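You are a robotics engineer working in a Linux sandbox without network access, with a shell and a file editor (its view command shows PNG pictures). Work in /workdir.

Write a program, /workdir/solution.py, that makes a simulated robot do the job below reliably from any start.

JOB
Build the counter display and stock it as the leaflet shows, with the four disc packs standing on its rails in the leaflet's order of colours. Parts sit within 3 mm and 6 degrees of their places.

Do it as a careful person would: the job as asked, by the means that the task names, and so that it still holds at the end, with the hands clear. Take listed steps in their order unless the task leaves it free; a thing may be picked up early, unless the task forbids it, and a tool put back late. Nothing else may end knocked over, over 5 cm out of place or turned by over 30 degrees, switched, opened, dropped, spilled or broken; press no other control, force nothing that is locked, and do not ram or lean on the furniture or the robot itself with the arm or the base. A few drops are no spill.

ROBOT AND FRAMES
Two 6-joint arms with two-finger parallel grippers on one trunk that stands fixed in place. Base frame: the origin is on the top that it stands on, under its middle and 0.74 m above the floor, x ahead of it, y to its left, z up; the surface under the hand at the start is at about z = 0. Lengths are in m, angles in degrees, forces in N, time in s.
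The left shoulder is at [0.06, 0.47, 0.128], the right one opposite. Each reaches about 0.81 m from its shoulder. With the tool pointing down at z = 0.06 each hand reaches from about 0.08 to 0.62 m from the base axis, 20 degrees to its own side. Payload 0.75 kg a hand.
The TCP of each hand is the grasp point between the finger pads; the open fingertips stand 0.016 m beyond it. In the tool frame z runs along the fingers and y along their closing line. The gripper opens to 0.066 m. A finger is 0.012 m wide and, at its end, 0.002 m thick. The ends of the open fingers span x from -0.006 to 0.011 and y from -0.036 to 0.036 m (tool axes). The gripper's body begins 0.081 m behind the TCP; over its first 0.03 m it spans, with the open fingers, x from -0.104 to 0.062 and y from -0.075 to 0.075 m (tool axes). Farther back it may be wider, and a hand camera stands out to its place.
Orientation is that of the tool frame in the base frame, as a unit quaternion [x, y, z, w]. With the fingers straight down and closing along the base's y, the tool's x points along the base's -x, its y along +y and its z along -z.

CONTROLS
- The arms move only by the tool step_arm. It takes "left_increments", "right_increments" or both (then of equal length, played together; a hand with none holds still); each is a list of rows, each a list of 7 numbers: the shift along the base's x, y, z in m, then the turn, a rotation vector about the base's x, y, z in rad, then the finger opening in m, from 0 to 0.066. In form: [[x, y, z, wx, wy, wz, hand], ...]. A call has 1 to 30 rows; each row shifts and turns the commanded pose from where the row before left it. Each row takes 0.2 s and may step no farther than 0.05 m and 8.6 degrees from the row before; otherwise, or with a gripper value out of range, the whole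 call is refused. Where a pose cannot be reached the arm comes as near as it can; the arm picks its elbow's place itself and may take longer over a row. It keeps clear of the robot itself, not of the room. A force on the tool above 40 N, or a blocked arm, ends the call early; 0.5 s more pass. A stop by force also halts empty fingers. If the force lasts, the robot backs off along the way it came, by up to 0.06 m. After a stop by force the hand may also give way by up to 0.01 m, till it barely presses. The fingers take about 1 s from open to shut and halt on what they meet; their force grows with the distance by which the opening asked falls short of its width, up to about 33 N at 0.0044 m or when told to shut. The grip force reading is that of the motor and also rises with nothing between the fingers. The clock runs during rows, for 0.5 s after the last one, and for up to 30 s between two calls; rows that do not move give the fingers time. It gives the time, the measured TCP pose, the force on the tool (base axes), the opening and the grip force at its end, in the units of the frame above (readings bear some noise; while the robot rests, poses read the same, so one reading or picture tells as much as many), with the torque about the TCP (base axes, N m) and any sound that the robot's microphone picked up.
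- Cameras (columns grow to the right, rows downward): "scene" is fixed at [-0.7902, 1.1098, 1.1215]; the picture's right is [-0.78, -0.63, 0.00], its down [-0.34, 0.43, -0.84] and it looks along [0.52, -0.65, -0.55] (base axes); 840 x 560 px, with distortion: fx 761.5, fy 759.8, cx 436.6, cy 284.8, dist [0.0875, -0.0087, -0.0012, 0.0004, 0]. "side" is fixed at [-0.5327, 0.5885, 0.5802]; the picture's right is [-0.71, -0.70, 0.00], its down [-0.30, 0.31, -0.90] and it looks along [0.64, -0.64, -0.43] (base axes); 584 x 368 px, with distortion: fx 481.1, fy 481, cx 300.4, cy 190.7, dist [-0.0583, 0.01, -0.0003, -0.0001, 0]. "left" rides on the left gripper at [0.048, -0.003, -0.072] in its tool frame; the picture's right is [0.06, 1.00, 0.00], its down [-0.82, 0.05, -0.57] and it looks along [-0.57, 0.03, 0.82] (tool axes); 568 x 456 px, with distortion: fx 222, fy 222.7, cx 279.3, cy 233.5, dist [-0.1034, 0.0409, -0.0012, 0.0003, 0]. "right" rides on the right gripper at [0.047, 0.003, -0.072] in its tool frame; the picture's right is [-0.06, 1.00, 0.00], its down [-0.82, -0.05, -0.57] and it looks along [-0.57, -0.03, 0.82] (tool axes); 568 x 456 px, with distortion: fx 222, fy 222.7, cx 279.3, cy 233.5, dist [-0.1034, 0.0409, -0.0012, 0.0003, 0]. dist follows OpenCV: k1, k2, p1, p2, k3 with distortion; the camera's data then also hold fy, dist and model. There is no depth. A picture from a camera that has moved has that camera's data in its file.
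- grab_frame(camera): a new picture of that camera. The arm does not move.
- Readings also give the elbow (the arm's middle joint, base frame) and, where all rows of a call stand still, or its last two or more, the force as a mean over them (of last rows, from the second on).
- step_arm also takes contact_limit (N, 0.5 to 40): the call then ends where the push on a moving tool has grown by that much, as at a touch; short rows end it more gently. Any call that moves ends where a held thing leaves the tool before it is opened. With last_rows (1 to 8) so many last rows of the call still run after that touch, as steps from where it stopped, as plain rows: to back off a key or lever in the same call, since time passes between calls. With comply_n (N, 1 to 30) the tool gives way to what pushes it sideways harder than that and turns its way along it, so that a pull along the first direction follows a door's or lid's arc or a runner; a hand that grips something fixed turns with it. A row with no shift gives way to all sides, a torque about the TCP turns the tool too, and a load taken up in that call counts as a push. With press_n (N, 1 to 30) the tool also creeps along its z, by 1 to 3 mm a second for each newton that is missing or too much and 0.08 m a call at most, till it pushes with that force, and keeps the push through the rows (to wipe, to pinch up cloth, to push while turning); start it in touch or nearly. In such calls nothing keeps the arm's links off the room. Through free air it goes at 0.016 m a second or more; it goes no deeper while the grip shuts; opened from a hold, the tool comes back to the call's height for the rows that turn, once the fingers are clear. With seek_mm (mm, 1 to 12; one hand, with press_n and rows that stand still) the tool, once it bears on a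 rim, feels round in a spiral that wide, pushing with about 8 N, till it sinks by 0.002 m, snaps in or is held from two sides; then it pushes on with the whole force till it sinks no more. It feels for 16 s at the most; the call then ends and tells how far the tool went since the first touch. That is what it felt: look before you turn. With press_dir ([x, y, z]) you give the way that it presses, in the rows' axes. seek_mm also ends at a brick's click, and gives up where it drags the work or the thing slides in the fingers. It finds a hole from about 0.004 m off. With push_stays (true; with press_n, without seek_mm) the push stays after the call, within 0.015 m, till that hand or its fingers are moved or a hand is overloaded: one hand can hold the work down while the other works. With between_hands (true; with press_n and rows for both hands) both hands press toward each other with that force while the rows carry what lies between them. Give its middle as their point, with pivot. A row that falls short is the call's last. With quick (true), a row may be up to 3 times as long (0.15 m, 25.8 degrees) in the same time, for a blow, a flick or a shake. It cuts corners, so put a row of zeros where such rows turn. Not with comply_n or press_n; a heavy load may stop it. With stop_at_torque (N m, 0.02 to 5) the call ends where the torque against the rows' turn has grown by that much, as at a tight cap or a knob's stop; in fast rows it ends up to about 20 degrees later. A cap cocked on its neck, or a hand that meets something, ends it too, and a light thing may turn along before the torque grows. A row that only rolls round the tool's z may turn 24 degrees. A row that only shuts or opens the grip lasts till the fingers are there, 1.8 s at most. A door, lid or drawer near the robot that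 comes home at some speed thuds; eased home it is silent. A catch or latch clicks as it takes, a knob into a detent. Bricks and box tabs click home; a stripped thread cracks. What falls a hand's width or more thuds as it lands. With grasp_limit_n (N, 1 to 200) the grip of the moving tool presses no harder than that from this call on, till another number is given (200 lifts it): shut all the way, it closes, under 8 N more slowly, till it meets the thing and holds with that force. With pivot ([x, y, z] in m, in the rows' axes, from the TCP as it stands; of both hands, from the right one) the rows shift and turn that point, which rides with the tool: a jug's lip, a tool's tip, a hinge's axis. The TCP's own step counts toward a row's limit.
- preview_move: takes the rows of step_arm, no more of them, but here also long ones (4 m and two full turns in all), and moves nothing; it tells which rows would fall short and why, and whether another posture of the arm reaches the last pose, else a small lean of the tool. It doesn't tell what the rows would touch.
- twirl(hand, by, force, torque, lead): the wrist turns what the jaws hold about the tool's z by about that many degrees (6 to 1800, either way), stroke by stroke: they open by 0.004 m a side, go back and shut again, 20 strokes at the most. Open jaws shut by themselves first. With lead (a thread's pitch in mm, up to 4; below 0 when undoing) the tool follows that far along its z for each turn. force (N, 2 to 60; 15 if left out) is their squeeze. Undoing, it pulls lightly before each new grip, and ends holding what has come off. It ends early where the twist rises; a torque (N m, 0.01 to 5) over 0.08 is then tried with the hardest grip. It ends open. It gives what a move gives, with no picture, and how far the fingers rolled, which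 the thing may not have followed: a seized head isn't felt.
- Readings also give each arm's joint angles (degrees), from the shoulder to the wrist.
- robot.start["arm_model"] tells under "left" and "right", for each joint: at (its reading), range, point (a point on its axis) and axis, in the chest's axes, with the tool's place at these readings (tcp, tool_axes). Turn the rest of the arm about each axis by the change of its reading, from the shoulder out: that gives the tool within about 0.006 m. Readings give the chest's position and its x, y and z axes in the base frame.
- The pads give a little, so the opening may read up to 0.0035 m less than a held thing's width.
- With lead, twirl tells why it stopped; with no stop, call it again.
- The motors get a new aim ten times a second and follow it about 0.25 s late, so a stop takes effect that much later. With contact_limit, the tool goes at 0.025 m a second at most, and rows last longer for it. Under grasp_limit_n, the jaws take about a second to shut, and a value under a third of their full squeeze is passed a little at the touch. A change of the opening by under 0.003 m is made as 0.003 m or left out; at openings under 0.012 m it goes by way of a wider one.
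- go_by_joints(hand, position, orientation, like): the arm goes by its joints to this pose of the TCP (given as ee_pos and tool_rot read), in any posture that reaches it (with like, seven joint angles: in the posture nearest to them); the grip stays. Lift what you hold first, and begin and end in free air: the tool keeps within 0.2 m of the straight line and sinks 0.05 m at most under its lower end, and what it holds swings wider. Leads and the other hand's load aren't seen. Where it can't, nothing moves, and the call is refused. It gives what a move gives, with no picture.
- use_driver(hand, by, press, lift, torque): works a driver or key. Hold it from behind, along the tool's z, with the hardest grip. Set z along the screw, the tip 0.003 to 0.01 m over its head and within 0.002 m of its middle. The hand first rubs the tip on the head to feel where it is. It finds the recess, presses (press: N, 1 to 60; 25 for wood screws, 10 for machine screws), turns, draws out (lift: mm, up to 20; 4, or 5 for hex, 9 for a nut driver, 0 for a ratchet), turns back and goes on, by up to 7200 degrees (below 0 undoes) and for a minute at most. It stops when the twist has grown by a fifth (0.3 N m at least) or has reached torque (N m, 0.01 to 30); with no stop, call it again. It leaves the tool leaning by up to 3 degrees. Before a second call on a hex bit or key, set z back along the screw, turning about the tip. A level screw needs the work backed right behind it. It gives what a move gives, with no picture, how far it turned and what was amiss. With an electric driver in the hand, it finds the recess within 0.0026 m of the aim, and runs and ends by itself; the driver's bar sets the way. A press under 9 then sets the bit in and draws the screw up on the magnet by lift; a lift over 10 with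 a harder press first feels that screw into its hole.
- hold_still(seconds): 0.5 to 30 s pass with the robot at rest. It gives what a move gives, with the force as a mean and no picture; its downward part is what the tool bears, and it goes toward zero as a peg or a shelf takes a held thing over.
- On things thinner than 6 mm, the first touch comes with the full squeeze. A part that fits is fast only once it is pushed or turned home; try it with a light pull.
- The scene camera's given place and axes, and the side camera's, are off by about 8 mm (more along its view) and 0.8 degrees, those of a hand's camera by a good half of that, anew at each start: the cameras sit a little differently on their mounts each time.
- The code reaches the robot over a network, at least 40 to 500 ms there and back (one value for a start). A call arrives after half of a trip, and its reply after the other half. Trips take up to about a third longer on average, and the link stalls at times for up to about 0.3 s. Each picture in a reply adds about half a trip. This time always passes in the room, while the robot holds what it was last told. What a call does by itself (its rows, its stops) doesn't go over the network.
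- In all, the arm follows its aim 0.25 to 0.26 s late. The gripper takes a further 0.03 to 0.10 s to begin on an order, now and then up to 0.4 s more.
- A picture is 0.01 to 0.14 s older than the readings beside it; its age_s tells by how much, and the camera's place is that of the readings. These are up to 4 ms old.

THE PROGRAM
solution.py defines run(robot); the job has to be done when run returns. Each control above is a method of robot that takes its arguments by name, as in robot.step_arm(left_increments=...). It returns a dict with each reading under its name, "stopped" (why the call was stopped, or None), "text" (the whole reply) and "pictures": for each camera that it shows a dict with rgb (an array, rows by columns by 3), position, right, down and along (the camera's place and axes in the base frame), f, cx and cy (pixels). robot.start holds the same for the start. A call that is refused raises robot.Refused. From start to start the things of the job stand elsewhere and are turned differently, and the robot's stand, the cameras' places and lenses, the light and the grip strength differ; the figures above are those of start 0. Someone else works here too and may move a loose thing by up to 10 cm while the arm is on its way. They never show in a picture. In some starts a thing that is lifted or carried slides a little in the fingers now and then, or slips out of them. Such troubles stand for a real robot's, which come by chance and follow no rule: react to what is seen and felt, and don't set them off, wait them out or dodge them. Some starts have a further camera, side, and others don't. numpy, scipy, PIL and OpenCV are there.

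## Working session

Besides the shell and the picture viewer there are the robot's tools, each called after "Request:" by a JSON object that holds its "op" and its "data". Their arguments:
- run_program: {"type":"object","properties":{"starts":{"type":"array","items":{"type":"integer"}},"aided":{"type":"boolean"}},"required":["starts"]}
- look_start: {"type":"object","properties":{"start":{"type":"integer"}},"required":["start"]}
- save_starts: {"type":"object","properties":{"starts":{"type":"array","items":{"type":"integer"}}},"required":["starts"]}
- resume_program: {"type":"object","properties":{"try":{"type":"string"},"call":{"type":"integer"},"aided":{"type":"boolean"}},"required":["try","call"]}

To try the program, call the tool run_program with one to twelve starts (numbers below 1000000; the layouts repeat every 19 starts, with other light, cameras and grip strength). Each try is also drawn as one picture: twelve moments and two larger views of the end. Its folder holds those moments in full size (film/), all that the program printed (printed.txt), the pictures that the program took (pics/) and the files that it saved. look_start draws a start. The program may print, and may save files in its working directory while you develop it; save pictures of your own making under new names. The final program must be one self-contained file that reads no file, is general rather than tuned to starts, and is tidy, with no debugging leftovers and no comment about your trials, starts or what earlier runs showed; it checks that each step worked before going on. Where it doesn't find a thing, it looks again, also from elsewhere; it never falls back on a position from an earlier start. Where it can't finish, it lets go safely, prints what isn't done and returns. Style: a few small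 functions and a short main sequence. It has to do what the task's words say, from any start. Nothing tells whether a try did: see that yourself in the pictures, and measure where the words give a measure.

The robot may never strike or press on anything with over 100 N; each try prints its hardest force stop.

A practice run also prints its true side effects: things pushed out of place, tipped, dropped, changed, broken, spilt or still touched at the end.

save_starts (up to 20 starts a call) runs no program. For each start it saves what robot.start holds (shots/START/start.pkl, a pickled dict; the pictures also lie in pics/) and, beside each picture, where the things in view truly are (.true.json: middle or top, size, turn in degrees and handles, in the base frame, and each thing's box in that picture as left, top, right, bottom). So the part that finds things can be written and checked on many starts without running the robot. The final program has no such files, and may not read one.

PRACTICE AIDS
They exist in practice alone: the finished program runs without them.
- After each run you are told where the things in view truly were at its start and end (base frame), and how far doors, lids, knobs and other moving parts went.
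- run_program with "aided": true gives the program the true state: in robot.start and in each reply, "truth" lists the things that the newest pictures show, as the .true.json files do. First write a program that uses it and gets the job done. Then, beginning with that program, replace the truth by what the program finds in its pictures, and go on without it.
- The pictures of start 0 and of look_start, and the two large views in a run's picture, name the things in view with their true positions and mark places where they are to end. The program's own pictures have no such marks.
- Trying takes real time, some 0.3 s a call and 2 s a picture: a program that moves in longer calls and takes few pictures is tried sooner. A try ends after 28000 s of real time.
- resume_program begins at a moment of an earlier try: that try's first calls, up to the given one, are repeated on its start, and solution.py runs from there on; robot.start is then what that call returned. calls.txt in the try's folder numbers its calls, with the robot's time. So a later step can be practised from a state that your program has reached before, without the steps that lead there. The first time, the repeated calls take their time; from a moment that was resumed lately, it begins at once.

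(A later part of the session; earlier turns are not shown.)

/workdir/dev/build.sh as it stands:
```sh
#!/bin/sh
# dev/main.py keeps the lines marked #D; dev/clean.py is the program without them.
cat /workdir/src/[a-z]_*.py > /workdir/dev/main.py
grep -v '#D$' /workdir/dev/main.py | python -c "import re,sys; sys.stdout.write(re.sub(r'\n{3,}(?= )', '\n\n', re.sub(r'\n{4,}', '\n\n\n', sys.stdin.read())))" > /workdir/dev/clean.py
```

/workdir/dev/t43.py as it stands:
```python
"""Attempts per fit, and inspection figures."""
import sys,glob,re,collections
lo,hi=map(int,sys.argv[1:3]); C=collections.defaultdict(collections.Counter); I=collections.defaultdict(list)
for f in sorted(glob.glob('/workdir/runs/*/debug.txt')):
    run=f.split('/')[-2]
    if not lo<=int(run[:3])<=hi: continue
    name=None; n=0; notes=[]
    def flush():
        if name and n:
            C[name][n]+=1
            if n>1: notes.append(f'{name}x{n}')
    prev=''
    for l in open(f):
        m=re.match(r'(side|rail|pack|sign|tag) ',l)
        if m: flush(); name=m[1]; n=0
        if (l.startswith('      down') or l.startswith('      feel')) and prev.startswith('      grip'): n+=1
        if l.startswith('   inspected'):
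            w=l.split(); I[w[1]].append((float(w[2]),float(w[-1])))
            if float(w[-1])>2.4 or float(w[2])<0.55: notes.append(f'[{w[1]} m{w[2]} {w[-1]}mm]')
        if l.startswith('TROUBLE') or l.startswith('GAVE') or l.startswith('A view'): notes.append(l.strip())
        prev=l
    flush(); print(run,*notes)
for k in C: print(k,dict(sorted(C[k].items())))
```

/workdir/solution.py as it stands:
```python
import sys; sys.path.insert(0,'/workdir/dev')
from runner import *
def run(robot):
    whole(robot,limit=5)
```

Request:
{"op": "run_program", "data": {"starts": [186,205,224,177,178,179,180,181,182,183,184,185]}}

```text
start 186: the program ran to its end; ended at 1469 s after 488 calls; force stops 0; side effects: none; picture: runs/054_start186/film.png
truly, at the start (base frame, m): display base middle [0.375, 0.032, 0.011], turned -92.0 degrees; display side middle [0.408, 0.315, 0.069], turned -101.0 degrees; display side middle [0.397, 0.261, 0.069], turned -101.0 degrees; price tag middle [0.382, 0.211, 0.025], turned -101.0 degrees; header sign middle [0.205, 0.207, 0.035], turned -65.0 degrees; beaded rail middle [0.257, -0.25, 0.019], turned -99.0 degrees; beaded rail middle [0.308, -0.258, 0.019], turned -99.0 degrees; disc pack middle [0.236, -0.034, 0.035], turned 140.0 degrees; disc pack middle [0.536, -0.43, 0.035], turned -70.0 degrees; disc pack middle [0.155, -0.125, 0.035], turned -28.0 degrees; disc pack middle [0.556, -0.159, 0.035], turned 170.0 degrees; rail rest middle [0.282, -0.254, 0.011], turned -99.0 degrees; pack rest middle [0.42, -0.245, 0.007], turned -90.0 degrees; leaflet middle [0.606, 0.114, 0.133], turned -93.0 degrees; parts rack middle [0.392, 0.262, 0.01], turned -101.0 degrees; sign rest middle [0.205, 0.207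, 0.008], turned -65.0 degrees
truly, at the end (base frame, m): display base middle [0.373, 0.034, 0.011], turned -92.0 degrees; display side middle [0.385, 0.131, 0.071], turned -92.0 degrees; display side middle [0.377, -0.063, 0.071], turned -92.0 degrees; price tag middle [0.314, 0.037, 0.027], turned -92.0 degrees; header sign middle [0.426, 0.032, 0.13], turned 88.0 degrees; beaded rail middle [0.39, 0.035, 0.042], turned 88.0 degrees; beaded rail middle [0.342, 0.037, 0.042], turned -92.0 degrees; disc pack middle [0.369, 0.098, 0.073], turned 88.0 degrees; disc pack middle [0.367, 0.057, 0.073], turned 88.0 degrees; disc pack middle [0.365, 0.015, 0.073], turned 88.0 degrees; disc pack middle [0.363, -0.027, 0.073], turned 88.0 degrees; rail rest middle [0.283, -0.254, 0.011], turned -99.0 degrees; sign rest middle [0.209, 0.209, 0.008], turned -64.0 degrees; parts rack middle [0.394, 0.265, 0.01], turned -100.0 degrees; clamp bar middle [0.265, -0.67, 0.016], turned -90.0 degrees; punch carrier middle [0.16, -0.67, 0.017], turned -90.0 degrees
DONE 227

start 205: the program ran to its end; ended at 1552 s after 460 calls; force stops 0; side effects: none; picture: runs/054_start205/film.png
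truly, at the start (base frame, m): display base middle [0.375, 0.032, 0.011], turned -92.0 degrees; display side middle [0.408, 0.315, 0.069], turned -101.0 degrees; display side middle [0.397, 0.261, 0.069], turned -101.0 degrees; price tag middle [0.382, 0.211, 0.025], turned -101.0 degrees; header sign middle [0.205, 0.207, 0.035], turned -65.0 degrees; beaded rail middle [0.257, -0.25, 0.019], turned -99.0 degrees; beaded rail middle [0.308, -0.258, 0.019], turned -99.0 degrees; disc pack middle [0.236, -0.034, 0.035], turned 140.0 degrees; disc pack middle [0.536, -0.43, 0.035], turned -70.0 degrees; disc pack middle [0.155, -0.125, 0.035], turned -28.0 degrees; disc pack middle [0.556, -0.159, 0.035], turned 170.0 degrees; rail rest middle [0.282, -0.254, 0.011], turned -99.0 degrees; pack rest middle [0.42, -0.245, 0.007], turned -90.0 degrees; parts rack middle [0.392, 0.262, 0.01], turned -101.0 degrees; sign rest middle [0.205, 0.207, 0.008], turned -65.0 degrees; leaflet middle [0.606, 0.114, 0.133], turned -93.0 degrees
truly, at the end (base frame, m): display base middle [0.373, 0.037, 0.011], turned -93.0 degrees; display side middle [0.385, 0.134, 0.071], turned -93.0 degrees; display side middle [0.377, -0.06, 0.071], turned -92.0 degrees; price tag middle [0.314, 0.039, 0.027], turned -93.0 degrees; header sign middle [0.426, 0.035, 0.13], turned 87.0 degrees; beaded rail middle [0.342, 0.039, 0.042], turned 87.0 degrees; beaded rail middle [0.391, 0.037, 0.042], turned -93.0 degrees; disc pack middle [0.369, 0.099, 0.073], turned -93.0 degrees; disc pack middle [0.367, 0.058, 0.073], turned 87.0 degrees; disc pack middle [0.365, 0.017, 0.073], turned 87.0 degrees; disc pack middle [0.363, -0.024, 0.073], turned 87.0 degrees; rail rest middle [0.282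, -0.254, 0.011], turned -99.0 degrees; sign rest middle [0.206, 0.208, 0.008], turned -65.0 degrees; parts rack middle [0.393, 0.263, 0.01], turned -100.0 degrees; clamp bar middle [0.265, -0.67, 0.016], turned -90.0 degrees; punch carrier middle [0.16, -0.67, 0.017], turned -90.0 degrees
DONE 250

start 224: the program ran to its end; ended at 1709 s after 502 calls; force stops 0; side effects: none; picture: runs/054_start224/film.png
truly, at the start (base frame, m): display base middle [0.375, 0.032, 0.011], turned -92.0 degrees; display side middle [0.408, 0.315, 0.069], turned -101.0 degrees; display side middle [0.397, 0.261, 0.069], turned -101.0 degrees; price tag middle [0.382, 0.211, 0.025], turned -101.0 degrees; header sign middle [0.205, 0.207, 0.035], turned -65.0 degrees; beaded rail middle [0.257, -0.25, 0.019], turned -99.0 degrees; beaded rail middle [0.308, -0.258, 0.019], turned -99.0 degrees; disc pack middle [0.236, -0.034, 0.035], turned 140.0 degrees; disc pack middle [0.536, -0.43, 0.035], turned -70.0 degrees; disc pack middle [0.155, -0.125, 0.035], turned -28.0 degrees; disc pack middle [0.556, -0.159, 0.035], turned 170.0 degrees; parts rack middle [0.392, 0.262, 0.01], turned -101.0 degrees; sign rest middle [0.205, 0.207, 0.008], turned -65.0 degrees; rail rest middle [0.282, -0.254, 0.011], turned -99.0 degrees; leaflet middle [0.606, 0.114, 0.133], turned -93.0 degrees; pack rest middle [0.42, -0.245, 0.007], turned -90.0 degrees
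truly, at the end (base frame, m): display base middle [0.373, 0.035, 0.011], turned -92.0 degrees; display side middle [0.384, 0.132, 0.071], turned -92.0 degrees; display side middle [0.378, -0.062, 0.071], turned -92.0 degrees; price tag middle [0.314, 0.037, 0.027], turned -92.0 degrees; header sign middle [0.426, 0.034, 0.13], turned 88.0 degrees; beaded rail middle [0.391, 0.034, 0.042], turned -92.0 degrees; beaded rail middle [0.342, 0.036, 0.042], turned 88.0 degrees; disc pack middle [0.368, 0.097, 0.073], turned -92.0 degrees; disc pack middle [0.367, 0.056, 0.073], turned 88.0 degrees; disc pack middle [0.365, 0.015, 0.073], turned -92.0 degrees; disc pack middle [0.364, -0.027, 0.073], turned 88.0 degrees; rail rest middle [0.284, -0.254, 0.011], turned -99.0 degrees; sign rest middle [0.21, 0.21, 0.008], turned -65.0 degrees; parts rack middle [0.392, 0.266, 0.01], turned -101.0 degrees; clamp bar middle [0.265, -0.67, 0.016], turned -90.0 degrees; punch carrier middle [0.16, -0.67, 0.017], turned -90.0 degrees
DONE 268

start 177: the program ran to its end; ended at 1552 s after 514 calls; force stops 0; side effects: none; picture: runs/054_start177/film.png
truly, at the start (base frame, m): display base middle [0.411, -0.016, 0.011], turned 98.0 degrees; display side middle [0.396, 0.262, 0.069], turned -85.0 degrees; display side middle [0.401, 0.207, 0.069], turned -85.0 degrees; price tag middle [0.401, 0.155, 0.025], turned -85.0 degrees; header sign middle [0.262, 0.244, 0.035], turned -97.0 degrees; beaded rail middle [0.279, -0.35, 0.019], turned -80.0 degrees; beaded rail middle [0.33, -0.341, 0.019], turned -80.0 degrees; disc pack middle [0.412, -0.518, 0.035], turned -6.0 degrees; disc pack middle [0.221, -0.147, 0.035], turned 15.0 degrees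; disc pack middle [0.539, -0.376, 0.035], turned -21.0 degrees; disc pack middle [0.117, -0.284, 0.035], turned -57.0 degrees; parts rack middle [0.396, 0.207, 0.01], turned -85.0 degrees; sign rest middle [0.262, 0.244, 0.008], turned -97.0 degrees; pack rest middle [0.42, -0.295, 0.007], turned -90.0 degrees; rail rest middle [0.304, -0.346, 0.011], turned -80.0 degrees; leaflet middle [0.621, -0.005, 0.133], turned -88.0 degrees
truly, at the end (base frame, m): display base middle [0.279, 0.008, 0.011], turned 163.0 degrees; display side middle [0.183, 0.029, 0.071], turned 163.0 degrees; display side middle [0.369, -0.027, 0.071], turned 163.0 degrees; price tag middle [0.296, 0.065, 0.027], turned 163.0 degrees; header sign middle [0.263, -0.042, 0.13], turned 163.0 degrees; beaded rail middle [0.273, -0.007, 0.042], turned -17.0 degrees; beaded rail middle [0.288, 0.039, 0.042], turned 163.0 degrees; disc pack middle [0.34, -0.002, 0.073], turned 163.0 degrees; disc pack middle [0.3, 0.01, 0.073], turned -17.0 degrees; disc pack middle [0.261, 0.022, 0.073], turned 163.0 degrees; disc pack middle [0.22, 0.034, 0.073], turned -17.0 degrees; rail rest middle [0.304, -0.346, 0.011], turned -79.0 degrees; sign rest middle [0.261, 0.244, 0.008], turned -97.0 degrees; pack rest middle [0.42, -0.295, 0.007], turned -90.0 degrees; parts rack middle [0.395, 0.208, 0.01], turned -85.0 degrees; clamp bar middle [0.265, -0.72, 0.016], turned -90.0 degrees
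DONE 295

start 178: the program ran to its end; ended at 1575 s after 507 calls; force stops 0; side effects: none; picture: runs/054_start178/film.png
truly, at the start (base frame, m): display base middle [0.288, 0.023, 0.011], turned -79.0 degrees; display side middle [0.381, 0.321, 0.069], turned -103.0 degrees; display side middle [0.369, 0.267, 0.069], turned -103.0 degrees; price tag middle [0.353, 0.218, 0.025], turned -103.0 degrees; header sign middle [0.213, 0.33, 0.035], turned -77.0 degrees; beaded rail middle [0.226, -0.29, 0.019], turned -95.0 degrees; beaded rail middle [0.278, -0.294, 0.019], turned -95.0 degrees; disc pack middle [0.449, -0.369, 0.035], turned -87.0 degrees; disc pack middle [0.462, -0.296, 0.035], turned 0.0 degrees; disc pack middle [0.111, -0.076, 0.035], turned 24.0 degrees; disc pack middle [0.421, -0.047, 0.035], turned -2.0 degrees; pack rest middle [0.37, -0.245, 0.007], turned -90.0 degrees; rail rest middle [0.252, -0.292, 0.011], turned -95.0 degrees; parts rack middle [0.364, 0.268, 0.01], turned -103.0 degrees; leaflet middle [0.569, -0.001, 0.133], turned -92.0 degrees; sign rest middle [0.213, 0.33, 0.008], turned -77.0 degrees
truly, at the end (base frame, m): display base middle [0.288, 0.021, 0.011], turned -79.0 degrees; display side middle [0.314, -0.073, 0.071], turned -79.0 degrees; display side middle [0.278, 0.118, 0.071], turned -79.0 degrees; price tag middle [0.23, 0.01, 0.027], turned -79.0 degrees; header sign middle [0.34, 0.031, 0.13], turned -79.0 degrees; beaded rail middle [0.305, 0.024, 0.042], turned -79.0 degrees; beaded rail middle [0.257, 0.015, 0.042], turned 101.0 degrees; disc pack middle [0.269, 0.082, 0.073], turned 101.0 degrees; disc pack middle [0.277, 0.041, 0.073], turned 101.0 degrees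; disc pack middle [0.285, 0.0, 0.073], turned 101.0 degrees; disc pack middle [0.293, -0.041, 0.073], turned -79.0 degrees; sign rest middle [0.211, 0.329, 0.008], turned -77.0 degrees; rail rest middle [0.252, -0.292, 0.011], turned -95.0 degrees; parts rack middle [0.362, 0.269, 0.01], turned -103.0 degrees; pack rest middle [0.37, -0.245, 0.007], turned -90.0 degrees; clamp bar middle [0.215, -0.67, 0.016], turned -90.0 degrees
DONE 277

start 179: the program ran to its end; ended at 1496 s after 493 calls; force stops 0; side effects: none; picture: runs/054_start179/film.png
truly, at the start (base frame, m): display base middle [0.3, 0.028, 0.011], turned -89.0 degrees; display side middle [0.356, 0.321, 0.069], turned -86.0 degrees; display side middle [0.359, 0.266, 0.069], turned -86.0 degrees; price tag middle [0.358, 0.214, 0.025], turned -86.0 degrees; header sign middle [0.098, 0.186, 0.035], turned -126.0 degrees; beaded rail middle [0.195, -0.259, 0.019], turned -78.0 degrees; beaded rail middle [0.246, -0.248, 0.019], turned -78.0 degrees; disc pack middle [0.195, -0.027, 0.035], turned -173.0 degrees; disc pack middle [0.125, -0.018, 0.035], turned 108.0 degrees; disc pack middle [0.25, -0.429, 0.035], turned -37.0 degrees; disc pack middle [0.446, -0.363, 0.035], turned 31.0 degrees; parts rack middle [0.354, 0.266, 0.01], turned -86.0 degrees; leaflet middle [0.567, 0.07, 0.133], turned -88.0 degrees; pack rest middle [0.37, -0.245, 0.007], turned -90.0 degrees; rail rest middle [0.22, -0.254, 0.011], turned -78.0 degrees; sign rest middle [0.098, 0.186, 0.008], turned -126.0 degrees
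truly, at the end (base frame, m): display base middle [0.3, 0.029, 0.011], turned -89.0 degrees; display side middle [0.309, -0.068, 0.071], turned -89.0 degrees; display side middle [0.306, 0.126, 0.071], turned -89.0 degrees; price tag middle [0.24, 0.028, 0.027], turned -89.0 degrees; header sign middle [0.353, 0.029, 0.13], turned 91.0 degrees; beaded rail middle [0.268, 0.028, 0.042], turned -89.0 degrees; beaded rail middle [0.317, 0.029, 0.042], turned -89.0 degrees; disc pack middle [0.292, 0.092, 0.073], turned -89.0 degrees; disc pack middle [0.292, 0.05, 0.073], turned 91.0 degrees; disc pack middle [0.293, 0.008, 0.073], turned 91.0 degrees; disc pack middle [0.294, -0.033, 0.073], turned 91.0 degrees; rail rest middle [0.22, -0.254, 0.011], turned -78.0 degrees; parts rack middle [0.354, 0.266, 0.01], turned -86.0 degrees; pack rest middle [0.37, -0.245, 0.007], turned -90.0 degrees; clamp bar middle [0.215, -0.67, 0.016], turned -90.0 degrees; sign rest middle [0.1, 0.185, 0.008], turned -126.0 degrees
DONE 280

start 180: the program ran to its end; ended at 1678 s after 519 calls; force stops 0; side effects: none; picture: runs/054_start180/film.png
truly, at the start (base frame, m): display base middle [0.219, -0.027, 0.011], turned -146.0 degrees; display side middle [0.417, 0.304, 0.069], turned -86.0 degrees; display side middle [0.421, 0.249, 0.069], turned -86.0 degrees; price tag middle [0.42, 0.197, 0.025], turned -86.0 degrees; header sign middle [0.291, 0.272, 0.035], turned -66.0 degrees; beaded rail middle [0.264, -0.301, 0.019], turned -85.0 degrees; beaded rail middle [0.316, -0.297, 0.019], turned -85.0 degrees; disc pack middle [0.536, -0.453, 0.035], turned -123.0 degrees; disc pack middle [0.43, -0.065, 0.035], turned -136.0 degrees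; disc pack middle [0.53, -0.378, 0.035], turned -73.0 degrees; disc pack middle [0.145, -0.229, 0.035], turned 8.0 degrees; rail rest middle [0.289, -0.299, 0.011], turned -85.0 degrees; parts rack middle [0.416, 0.249, 0.01], turned -86.0 degrees; pack rest middle [0.42, -0.295, 0.007], turned -90.0 degrees; sign rest middle [0.291, 0.272, 0.008], turned -66.0 degrees; leaflet middle [0.617, 0.02, 0.133], turned -88.0 degrees
truly, at the end (base frame, m): display base middle [0.222, -0.024, 0.011], turned -147.0 degrees; display side middle [0.145, -0.082, 0.071], turned -147.0 degrees; display side middle [0.308, 0.023, 0.071], turned -147.0 degrees; price tag middle [0.19, 0.027, 0.027], turned -147.0 degrees; header sign middle [0.251, -0.067, 0.13], turned -147.0 degrees; beaded rail middle [0.231, -0.038, 0.042], turned -147.0 degrees; beaded rail middle [0.205, 0.004, 0.042], turned 33.0 degrees; disc pack middle [0.271, 0.017, 0.073], turned 33.0 degrees; disc pack middle [0.236, -0.005, 0.073], turned -147.0 degrees; disc pack middle [0.2, -0.028, 0.073], turned -147.0 degrees; disc pack middle [0.166, -0.051, 0.073], turned 33.0 degrees; rail rest middle [0.287, -0.299, 0.011], turned -85.0 degrees; sign rest middle [0.288, 0.271, 0.008], turned -66.0 degrees; pack rest middle [0.42, -0.295, 0.007], turned -90.0 degrees; parts rack middle [0.416, 0.253, 0.01], turned -85.0 degrees; clamp bar middle [0.265, -0.72, 0.016], turned -90.0 degrees
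DONE 306

start 181: the program ran to its end; ended at 1603 s after 485 calls; force stops 0; side effects: none; picture: runs/054_start181/film.png
truly, at the start (base frame, m): display base middle [0.327, 0.02, 0.011], turned -98.0 degrees; display side middle [0.392, 0.348, 0.069], turned -110.0 degrees; display side middle [0.374, 0.297, 0.069], turned -110.0 degrees; price tag middle [0.351, 0.25, 0.025], turned -110.0 degrees; header sign middle [0.191, 0.203, 0.035], turned -84.0 degrees; beaded rail middle [0.223, -0.243, 0.019], turned -95.0 degrees; beaded rail middle [0.275, -0.247, 0.019], turned -95.0 degrees; disc pack middle [0.089, -0.141, 0.035], turned -40.0 degrees; disc pack middle [0.434, -0.179, 0.035], turned -17.0 degrees; disc pack middle [0.514, -0.241, 0.035], turned -98.0 degrees; disc pack middle [0.142, 0.013, 0.035], turned 74.0 degrees; pack rest middle [0.37, -0.245, 0.007], turned -90.0 degrees; rail rest middle [0.248, -0.245, 0.011], turned -95.0 degrees; sign rest middle [0.191, 0.203, 0.008], turned -84.0 degrees; parts rack middle [0.369, 0.298, 0.01], turned -110.0 degrees; leaflet middle [0.569, 0.02, 0.133], turned -90.0 degrees
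truly, at the end (base frame, m): display base middle [0.326, 0.021, 0.011], turned -97.0 degrees; display side middle [0.322, -0.077, 0.071], turned -97.0 degrees; display side middle [0.345, 0.116, 0.071], turned -97.0 degrees; price tag middle [0.267, 0.028, 0.027], turned -97.0 degrees; header sign middle [0.378, 0.014, 0.13], turned -97.0 degrees; beaded rail middle [0.343, 0.019, 0.042], turned -97.0 degrees; beaded rail middle [0.295, 0.025, 0.042], turned 83.0 degrees; disc pack middle [0.326, 0.084, 0.073], turned -97.0 degrees; disc pack middle [0.321, 0.042, 0.073], turned 83.0 degrees; disc pack middle [0.316, 0.001, 0.073], turned -97.0 degrees; disc pack middle [0.312, -0.039, 0.073], turned -97.0 degrees; rail rest middle [0.249, -0.245, 0.011], turned -95.0 degrees; parts rack middle [0.369, 0.3, 0.01], turned -109.0 degrees; sign rest middle [0.19, 0.203, 0.008], turned -84.0 degrees; pack rest middle [0.37, -0.245, 0.007], turned -90.0 degrees; clamp bar middle [0.215, -0.67, 0.016], turned -90.0 degrees
DONE 263

start 182: the program ran to its end; ended at 1425 s after 479 calls; force stops 0; side effects: none; picture: runs/054_start182/film.png
truly, at the start (base frame, m): display base middle [0.245, 0.012, 0.011], turned 157.0 degrees; display side middle [0.34, 0.317, 0.069], turned -59.0 degrees; display side middle [0.368, 0.27, 0.069], turned -59.0 degrees; price tag middle [0.39, 0.222, 0.025], turned -59.0 degrees; header sign middle [0.211, 0.316, 0.035], turned -99.0 degrees; beaded rail middle [0.215, -0.245, 0.019], turned -90.0 degrees; beaded rail middle [0.267, -0.245, 0.019], turned -90.0 degrees; disc pack middle [0.467, -0.441, 0.035], turned 178.0 degrees; disc pack middle [0.487, -0.271, 0.035], turned 151.0 degrees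; disc pack middle [0.318, -0.31, 0.035], turned 14.0 degrees; disc pack middle [0.114, -0.158, 0.035], turned 86.0 degrees; pack rest middle [0.37, -0.245, 0.007], turned -90.0 degrees; rail rest middle [0.24, -0.245, 0.011], turned -90.0 degrees; parts rack middle [0.364, 0.267, 0.01], turned -59.0 degrees; leaflet middle [0.556, 0.002, 0.133], turned -91.0 degrees; sign rest middle [0.211, 0.316, 0.008], turned -99.0 degrees
truly, at the end (base frame, m): display base middle [0.242, 0.013, 0.011], turned 157.0 degrees; display side middle [0.15, 0.044, 0.071], turned 157.0 degrees; display side middle [0.329, -0.032, 0.071], turned 157.0 degrees; price tag middle [0.266, 0.068, 0.027], turned 157.0 degrees; header sign middle [0.222, -0.036, 0.13], turned 157.0 degrees; beaded rail middle [0.236, -0.003, 0.042], turned -23.0 degrees; beaded rail middle [0.255, 0.042, 0.042], turned 157.0 degrees; disc pack middle [0.302, -0.005, 0.073], turned 157.0 degrees; disc pack middle [0.264, 0.012, 0.073], turned -23.0 degrees; disc pack middle [0.227, 0.028, 0.073], turned -23.0 degrees; disc pack middle [0.187, 0.045, 0.073], turned -23.0 degrees; sign rest middle [0.211, 0.316, 0.008], turned -99.0 degrees; rail rest middle [0.241, -0.245, 0.011], turned -90.0 degrees; parts rack middle [0.363, 0.27, 0.01], turned -58.0 degrees; pack rest middle [0.37, -0.245, 0.007], turned -90.0 degrees; clamp bar middle [0.215, -0.67, 0.016], turned -90.0 degrees
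DONE 285

start 183: the program ran to its end; ended at 1443 s after 486 calls; force stops 0; side effects: none; picture: runs/054_start183/film.png
truly, at the start (base frame, m): display base middle [0.252, 0.024, 0.011], turned -3.0 degrees; display side middle [0.411, 0.274, 0.069], turned -93.0 degrees; display side middle [0.408, 0.219, 0.069], turned -93.0 degrees; price tag middle [0.4, 0.168, 0.025], turned -93.0 degrees; header sign middle [0.209, 0.25, 0.035], turned -99.0 degrees; beaded rail middle [0.191, -0.204, 0.019], turned -119.0 degrees; beaded rail middle [0.236, -0.229, 0.019], turned -119.0 degrees; disc pack middle [0.499, -0.412, 0.035], turned -74.0 degrees; disc pack middle [0.504, -0.262, 0.035], turned 174.0 degrees; disc pack middle [0.383, -0.41, 0.035], turned -115.0 degrees; disc pack middle [0.417, -0.17, 0.04], turned -86.0 degrees; pack rest middle [0.42, -0.198, 0.007], turned -86.0 degrees; rail rest middle [0.212, -0.216, 0.011], turned -119.0 degrees; parts rack middle [0.403, 0.219, 0.01], turned -93.0 degrees; leaflet middle [0.592, 0.02, 0.133], turned -93.0 degrees; sign rest middle [0.209, 0.25, 0.008], turned -99.0 degrees
truly, at the end (base frame, m): display base middle [0.25, 0.023, 0.011], turned -3.0 degrees; display side middle [0.154, 0.036, 0.071], turned -3.0 degrees; display side middle [0.347, 0.025, 0.071], turned -3.0 degrees; price tag middle [0.246, -0.036, 0.027], turned -3.0 degrees; header sign middle [0.253, 0.075, 0.13], turned 177.0 degrees; beaded rail middle [0.251, 0.04, 0.042], turned -3.0 degrees; beaded rail middle [0.248, -0.009, 0.042], turned 177.0 degrees; disc pack middle [0.188, 0.019, 0.073], turned -3.0 degrees; disc pack middle [0.229, 0.017, 0.073], turned -3.0 degrees; disc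 pack middle [0.27, 0.014, 0.073], turned -3.0 degrees; disc pack middle [0.312, 0.012, 0.073], turned 177.0 degrees; sign rest middle [0.209, 0.25, 0.008], turned -99.0 degrees; rail rest middle [0.213, -0.217, 0.011], turned -119.0 degrees; clamp bar middle [0.265, -0.67, 0.016], turned -90.0 degrees; punch carrier middle [0.16, -0.67, 0.017], turned -90.0 degrees; parts rack middle [0.401, 0.222, 0.01], turned -94.0 degrees
DONE 299

start 184: the program ran to its end; ended at 1414 s after 468 calls; force stops 0; side effects: none; picture: runs/054_start184/film.png
truly, at the start (base frame, m): display base middle [0.363, -0.025, 0.011], turned -91.0 degrees; display side middle [0.419, 0.252, 0.069], turned -94.0 degrees; display side middle [0.415, 0.197, 0.069], turned -94.0 degrees; price tag middle [0.406, 0.146, 0.025], turned -94.0 degrees; header sign middle [0.181, 0.131, 0.035], turned -63.0 degrees; beaded rail middle [0.253, -0.327, 0.019], turned -88.0 degrees; beaded rail middle [0.305, -0.325, 0.019], turned -88.0 degrees; disc pack middle [0.077, -0.088, 0.035], turned -174.0 degrees; disc pack middle [0.493, -0.06, 0.035], turned -171.0 degrees; disc pack middle [0.527, -0.295, 0.035], turned 35.0 degrees; disc pack middle [0.235, -0.131, 0.035], turned 171.0 degrees; parts rack middle [0.41, 0.198, 0.01], turned -94.0 degrees; sign rest middle [0.181, 0.131, 0.008], turned -63.0 degrees; rail rest middle [0.279, -0.326, 0.011], turned -88.0 degrees; pack rest middle [0.42, -0.295, 0.007], turned -90.0 degrees; leaflet middle [0.624, -0.014, 0.133], turned -91.0 degrees
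truly, at the end (base frame, m): display base middle [0.362, -0.026, 0.011], turned -91.0 degrees; display side middle [0.367, -0.124, 0.071], turned -91.0 degrees; display side middle [0.372, 0.071, 0.071], turned -91.0 degrees; price tag middle [0.302, -0.025, 0.027], turned -91.0 degrees; header sign middle [0.415, -0.027, 0.13], turned -91.0 degrees; beaded rail middle [0.379, -0.027, 0.042], turned -91.0 degrees; beaded rail middle [0.33, -0.026, 0.042], turned -91.0 degrees; disc pack middle [0.356, 0.037, 0.073], turned 89.0 degrees; disc pack middle [0.355, -0.005, 0.073], turned -91.0 degrees; disc pack middle [0.354, -0.047, 0.073], turned -91.0 degrees; disc pack middle [0.353, -0.088, 0.073], turned -91.0 degrees; rail rest middle [0.277, -0.326, 0.011], turned -88.0 degrees; pack rest middle [0.42, -0.295, 0.007], turned -90.0 degrees; parts rack middle [0.408, 0.202, 0.01], turned -95.0 degrees; sign rest middle [0.181, 0.13, 0.008], turned -63.0 degrees; clamp bar middle [0.265, -0.72, 0.016], turned -90.0 degrees
DONE 259

start 185: the program ran to its end; ended at 1533 s after 523 calls; force stops 0; side effects: none; picture: runs/054_start185/film.png
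truly, at the start (base frame, m): display base middle [0.338, 0.004, 0.011], turned -11.0 degrees; display side middle [0.392, 0.26, 0.069], turned -97.0 degrees; display side middle [0.385, 0.205, 0.069], turned -97.0 degrees; price tag middle [0.374, 0.154, 0.025], turned -97.0 degrees; header sign middle [0.23, 0.239, 0.035], turned -84.0 degrees; beaded rail middle [0.208, -0.22, 0.019], turned -86.0 degrees; beaded rail middle [0.26, -0.216, 0.019], turned -86.0 degrees; disc pack middle [0.347, -0.475, 0.035], turned 36.0 degrees; disc pack middle [0.361, -0.238, 0.035], turned 175.0 degrees; disc pack middle [0.536, -0.304, 0.035], turned -158.0 degrees; disc pack middle [0.556, -0.454, 0.035], turned -125.0 degrees; parts rack middle [0.38, 0.206, 0.01], turned -97.0 degrees; pack rest middle [0.413, -0.26, 0.007], turned -92.0 degrees; rail rest middle [0.233, -0.218, 0.011], turned -86.0 degrees; leaflet middle [0.605, 0.019, 0.133], turned -85.0 degrees; sign rest middle [0.23, 0.239, 0.008], turned -84.0 degrees
truly, at the end (base frame, m): display base middle [0.188, 0.046, 0.011], turned -35.0 degrees; display side middle [0.113, 0.108, 0.071], turned -35.0 degrees; display side middle [0.272, -0.004, 0.071], turned -35.0 degrees; price tag middle [0.154, -0.003, 0.027], turned -35.0 degrees; header sign middle [0.219, 0.088, 0.13], turned -35.0 degrees; beaded rail middle [0.198, 0.059, 0.042], turned 145.0 degrees; beaded rail middle [0.17, 0.019, 0.042], turned 145.0 degrees; disc pack middle [0.134, 0.075, 0.073], turned -35.0 degrees; disc pack middle [0.168, 0.051, 0.073], turned 145.0 degrees; disc pack middle [0.201, 0.028, 0.073], turned 145.0 degrees; disc pack middle [0.235, 0.004, 0.073], turned 145.0 degrees; sign rest middle [0.228, 0.239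, 0.008], turned -85.0 degrees; rail rest middle [0.234, -0.218, 0.011], turned -86.0 degrees; pack rest middle [0.413, -0.26, 0.007], turned -92.0 degrees; parts rack middle [0.382, 0.207, 0.01], turned -96.0 degrees; clamp bar middle [0.265, -0.72, 0.016], turned -90.0 degrees
DONE 340
```

```bash
cd /workdir && sh dev/build.sh; cp dev/clean.py dev/final_055.py; cp dev/clean.py solution.py; python -m py_compile solution.py && wc solution.py && grep -n "#D\|open(\|imwrite\|pickle\|truth\|start 0\|trial" solution.py | head -20; python dev/t43.py 54 54 | tail -40
```

```text
 1844 11726 90764 solution.py
397:    """Draws trial steps toward the edges within ever narrower widths; returns them and how firmly each is held."""
054_start177
054_start178
054_start179 [pack m0.86 2.8mm]
054_start180
054_start181 packx2
054_start182
054_start183
054_start184
054_start185
054_start186
054_start205
054_start224 sidex2
side {1: 23, 2: 1}
rail {1: 24}
pack {1: 47, 2: 1}
sign {1: 12}
tag {1: 12}
```

```bash
cd /workdir; ls src dev | head -120
```

```text
dev:
__pycache__
build.sh
clean.py
driver.py
dv.py
fake.py
final_045.py
final_055.py
geo.py
jl.py
main.py
maps.py
mont.py
mont2.py
ov.py
plot.py
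rec.py
rect.py
replay.py
rp.py
runner.py
rv.py
sv.py
t1.py
t10.py
t11.py
t12.py
t13.py
t14.py
t15.py
t16.py
t17.py
t2.py
t20.py
t21.py
t22.py
t23.py
t24.py
t25.py
t26.py
t27.py
t28.py
t29.py
t3.py
t30.py
t31.py
t32.py
t33.py
t34.py
t35.py
t36.py
t37.py
t38.py
t39.py
t4.py
t40.py
t41.py
t42.py
t43.py
t44.py
t45.py
t46.py
t47.py
t48.py
t5.py
t6.py
t7.py
t8.py
t9.py
tag_insp.json
tri.py
up.py
x_tag.py
xlib.py
xp.py
zoom.py

src:
a_geom.py
b_parts.py
c_vision.py
d_kin.py
e_arm.py
f_calib.py
g_find.py
h_plan.py
i_bench.py
j_handle.py
k_job.py
```

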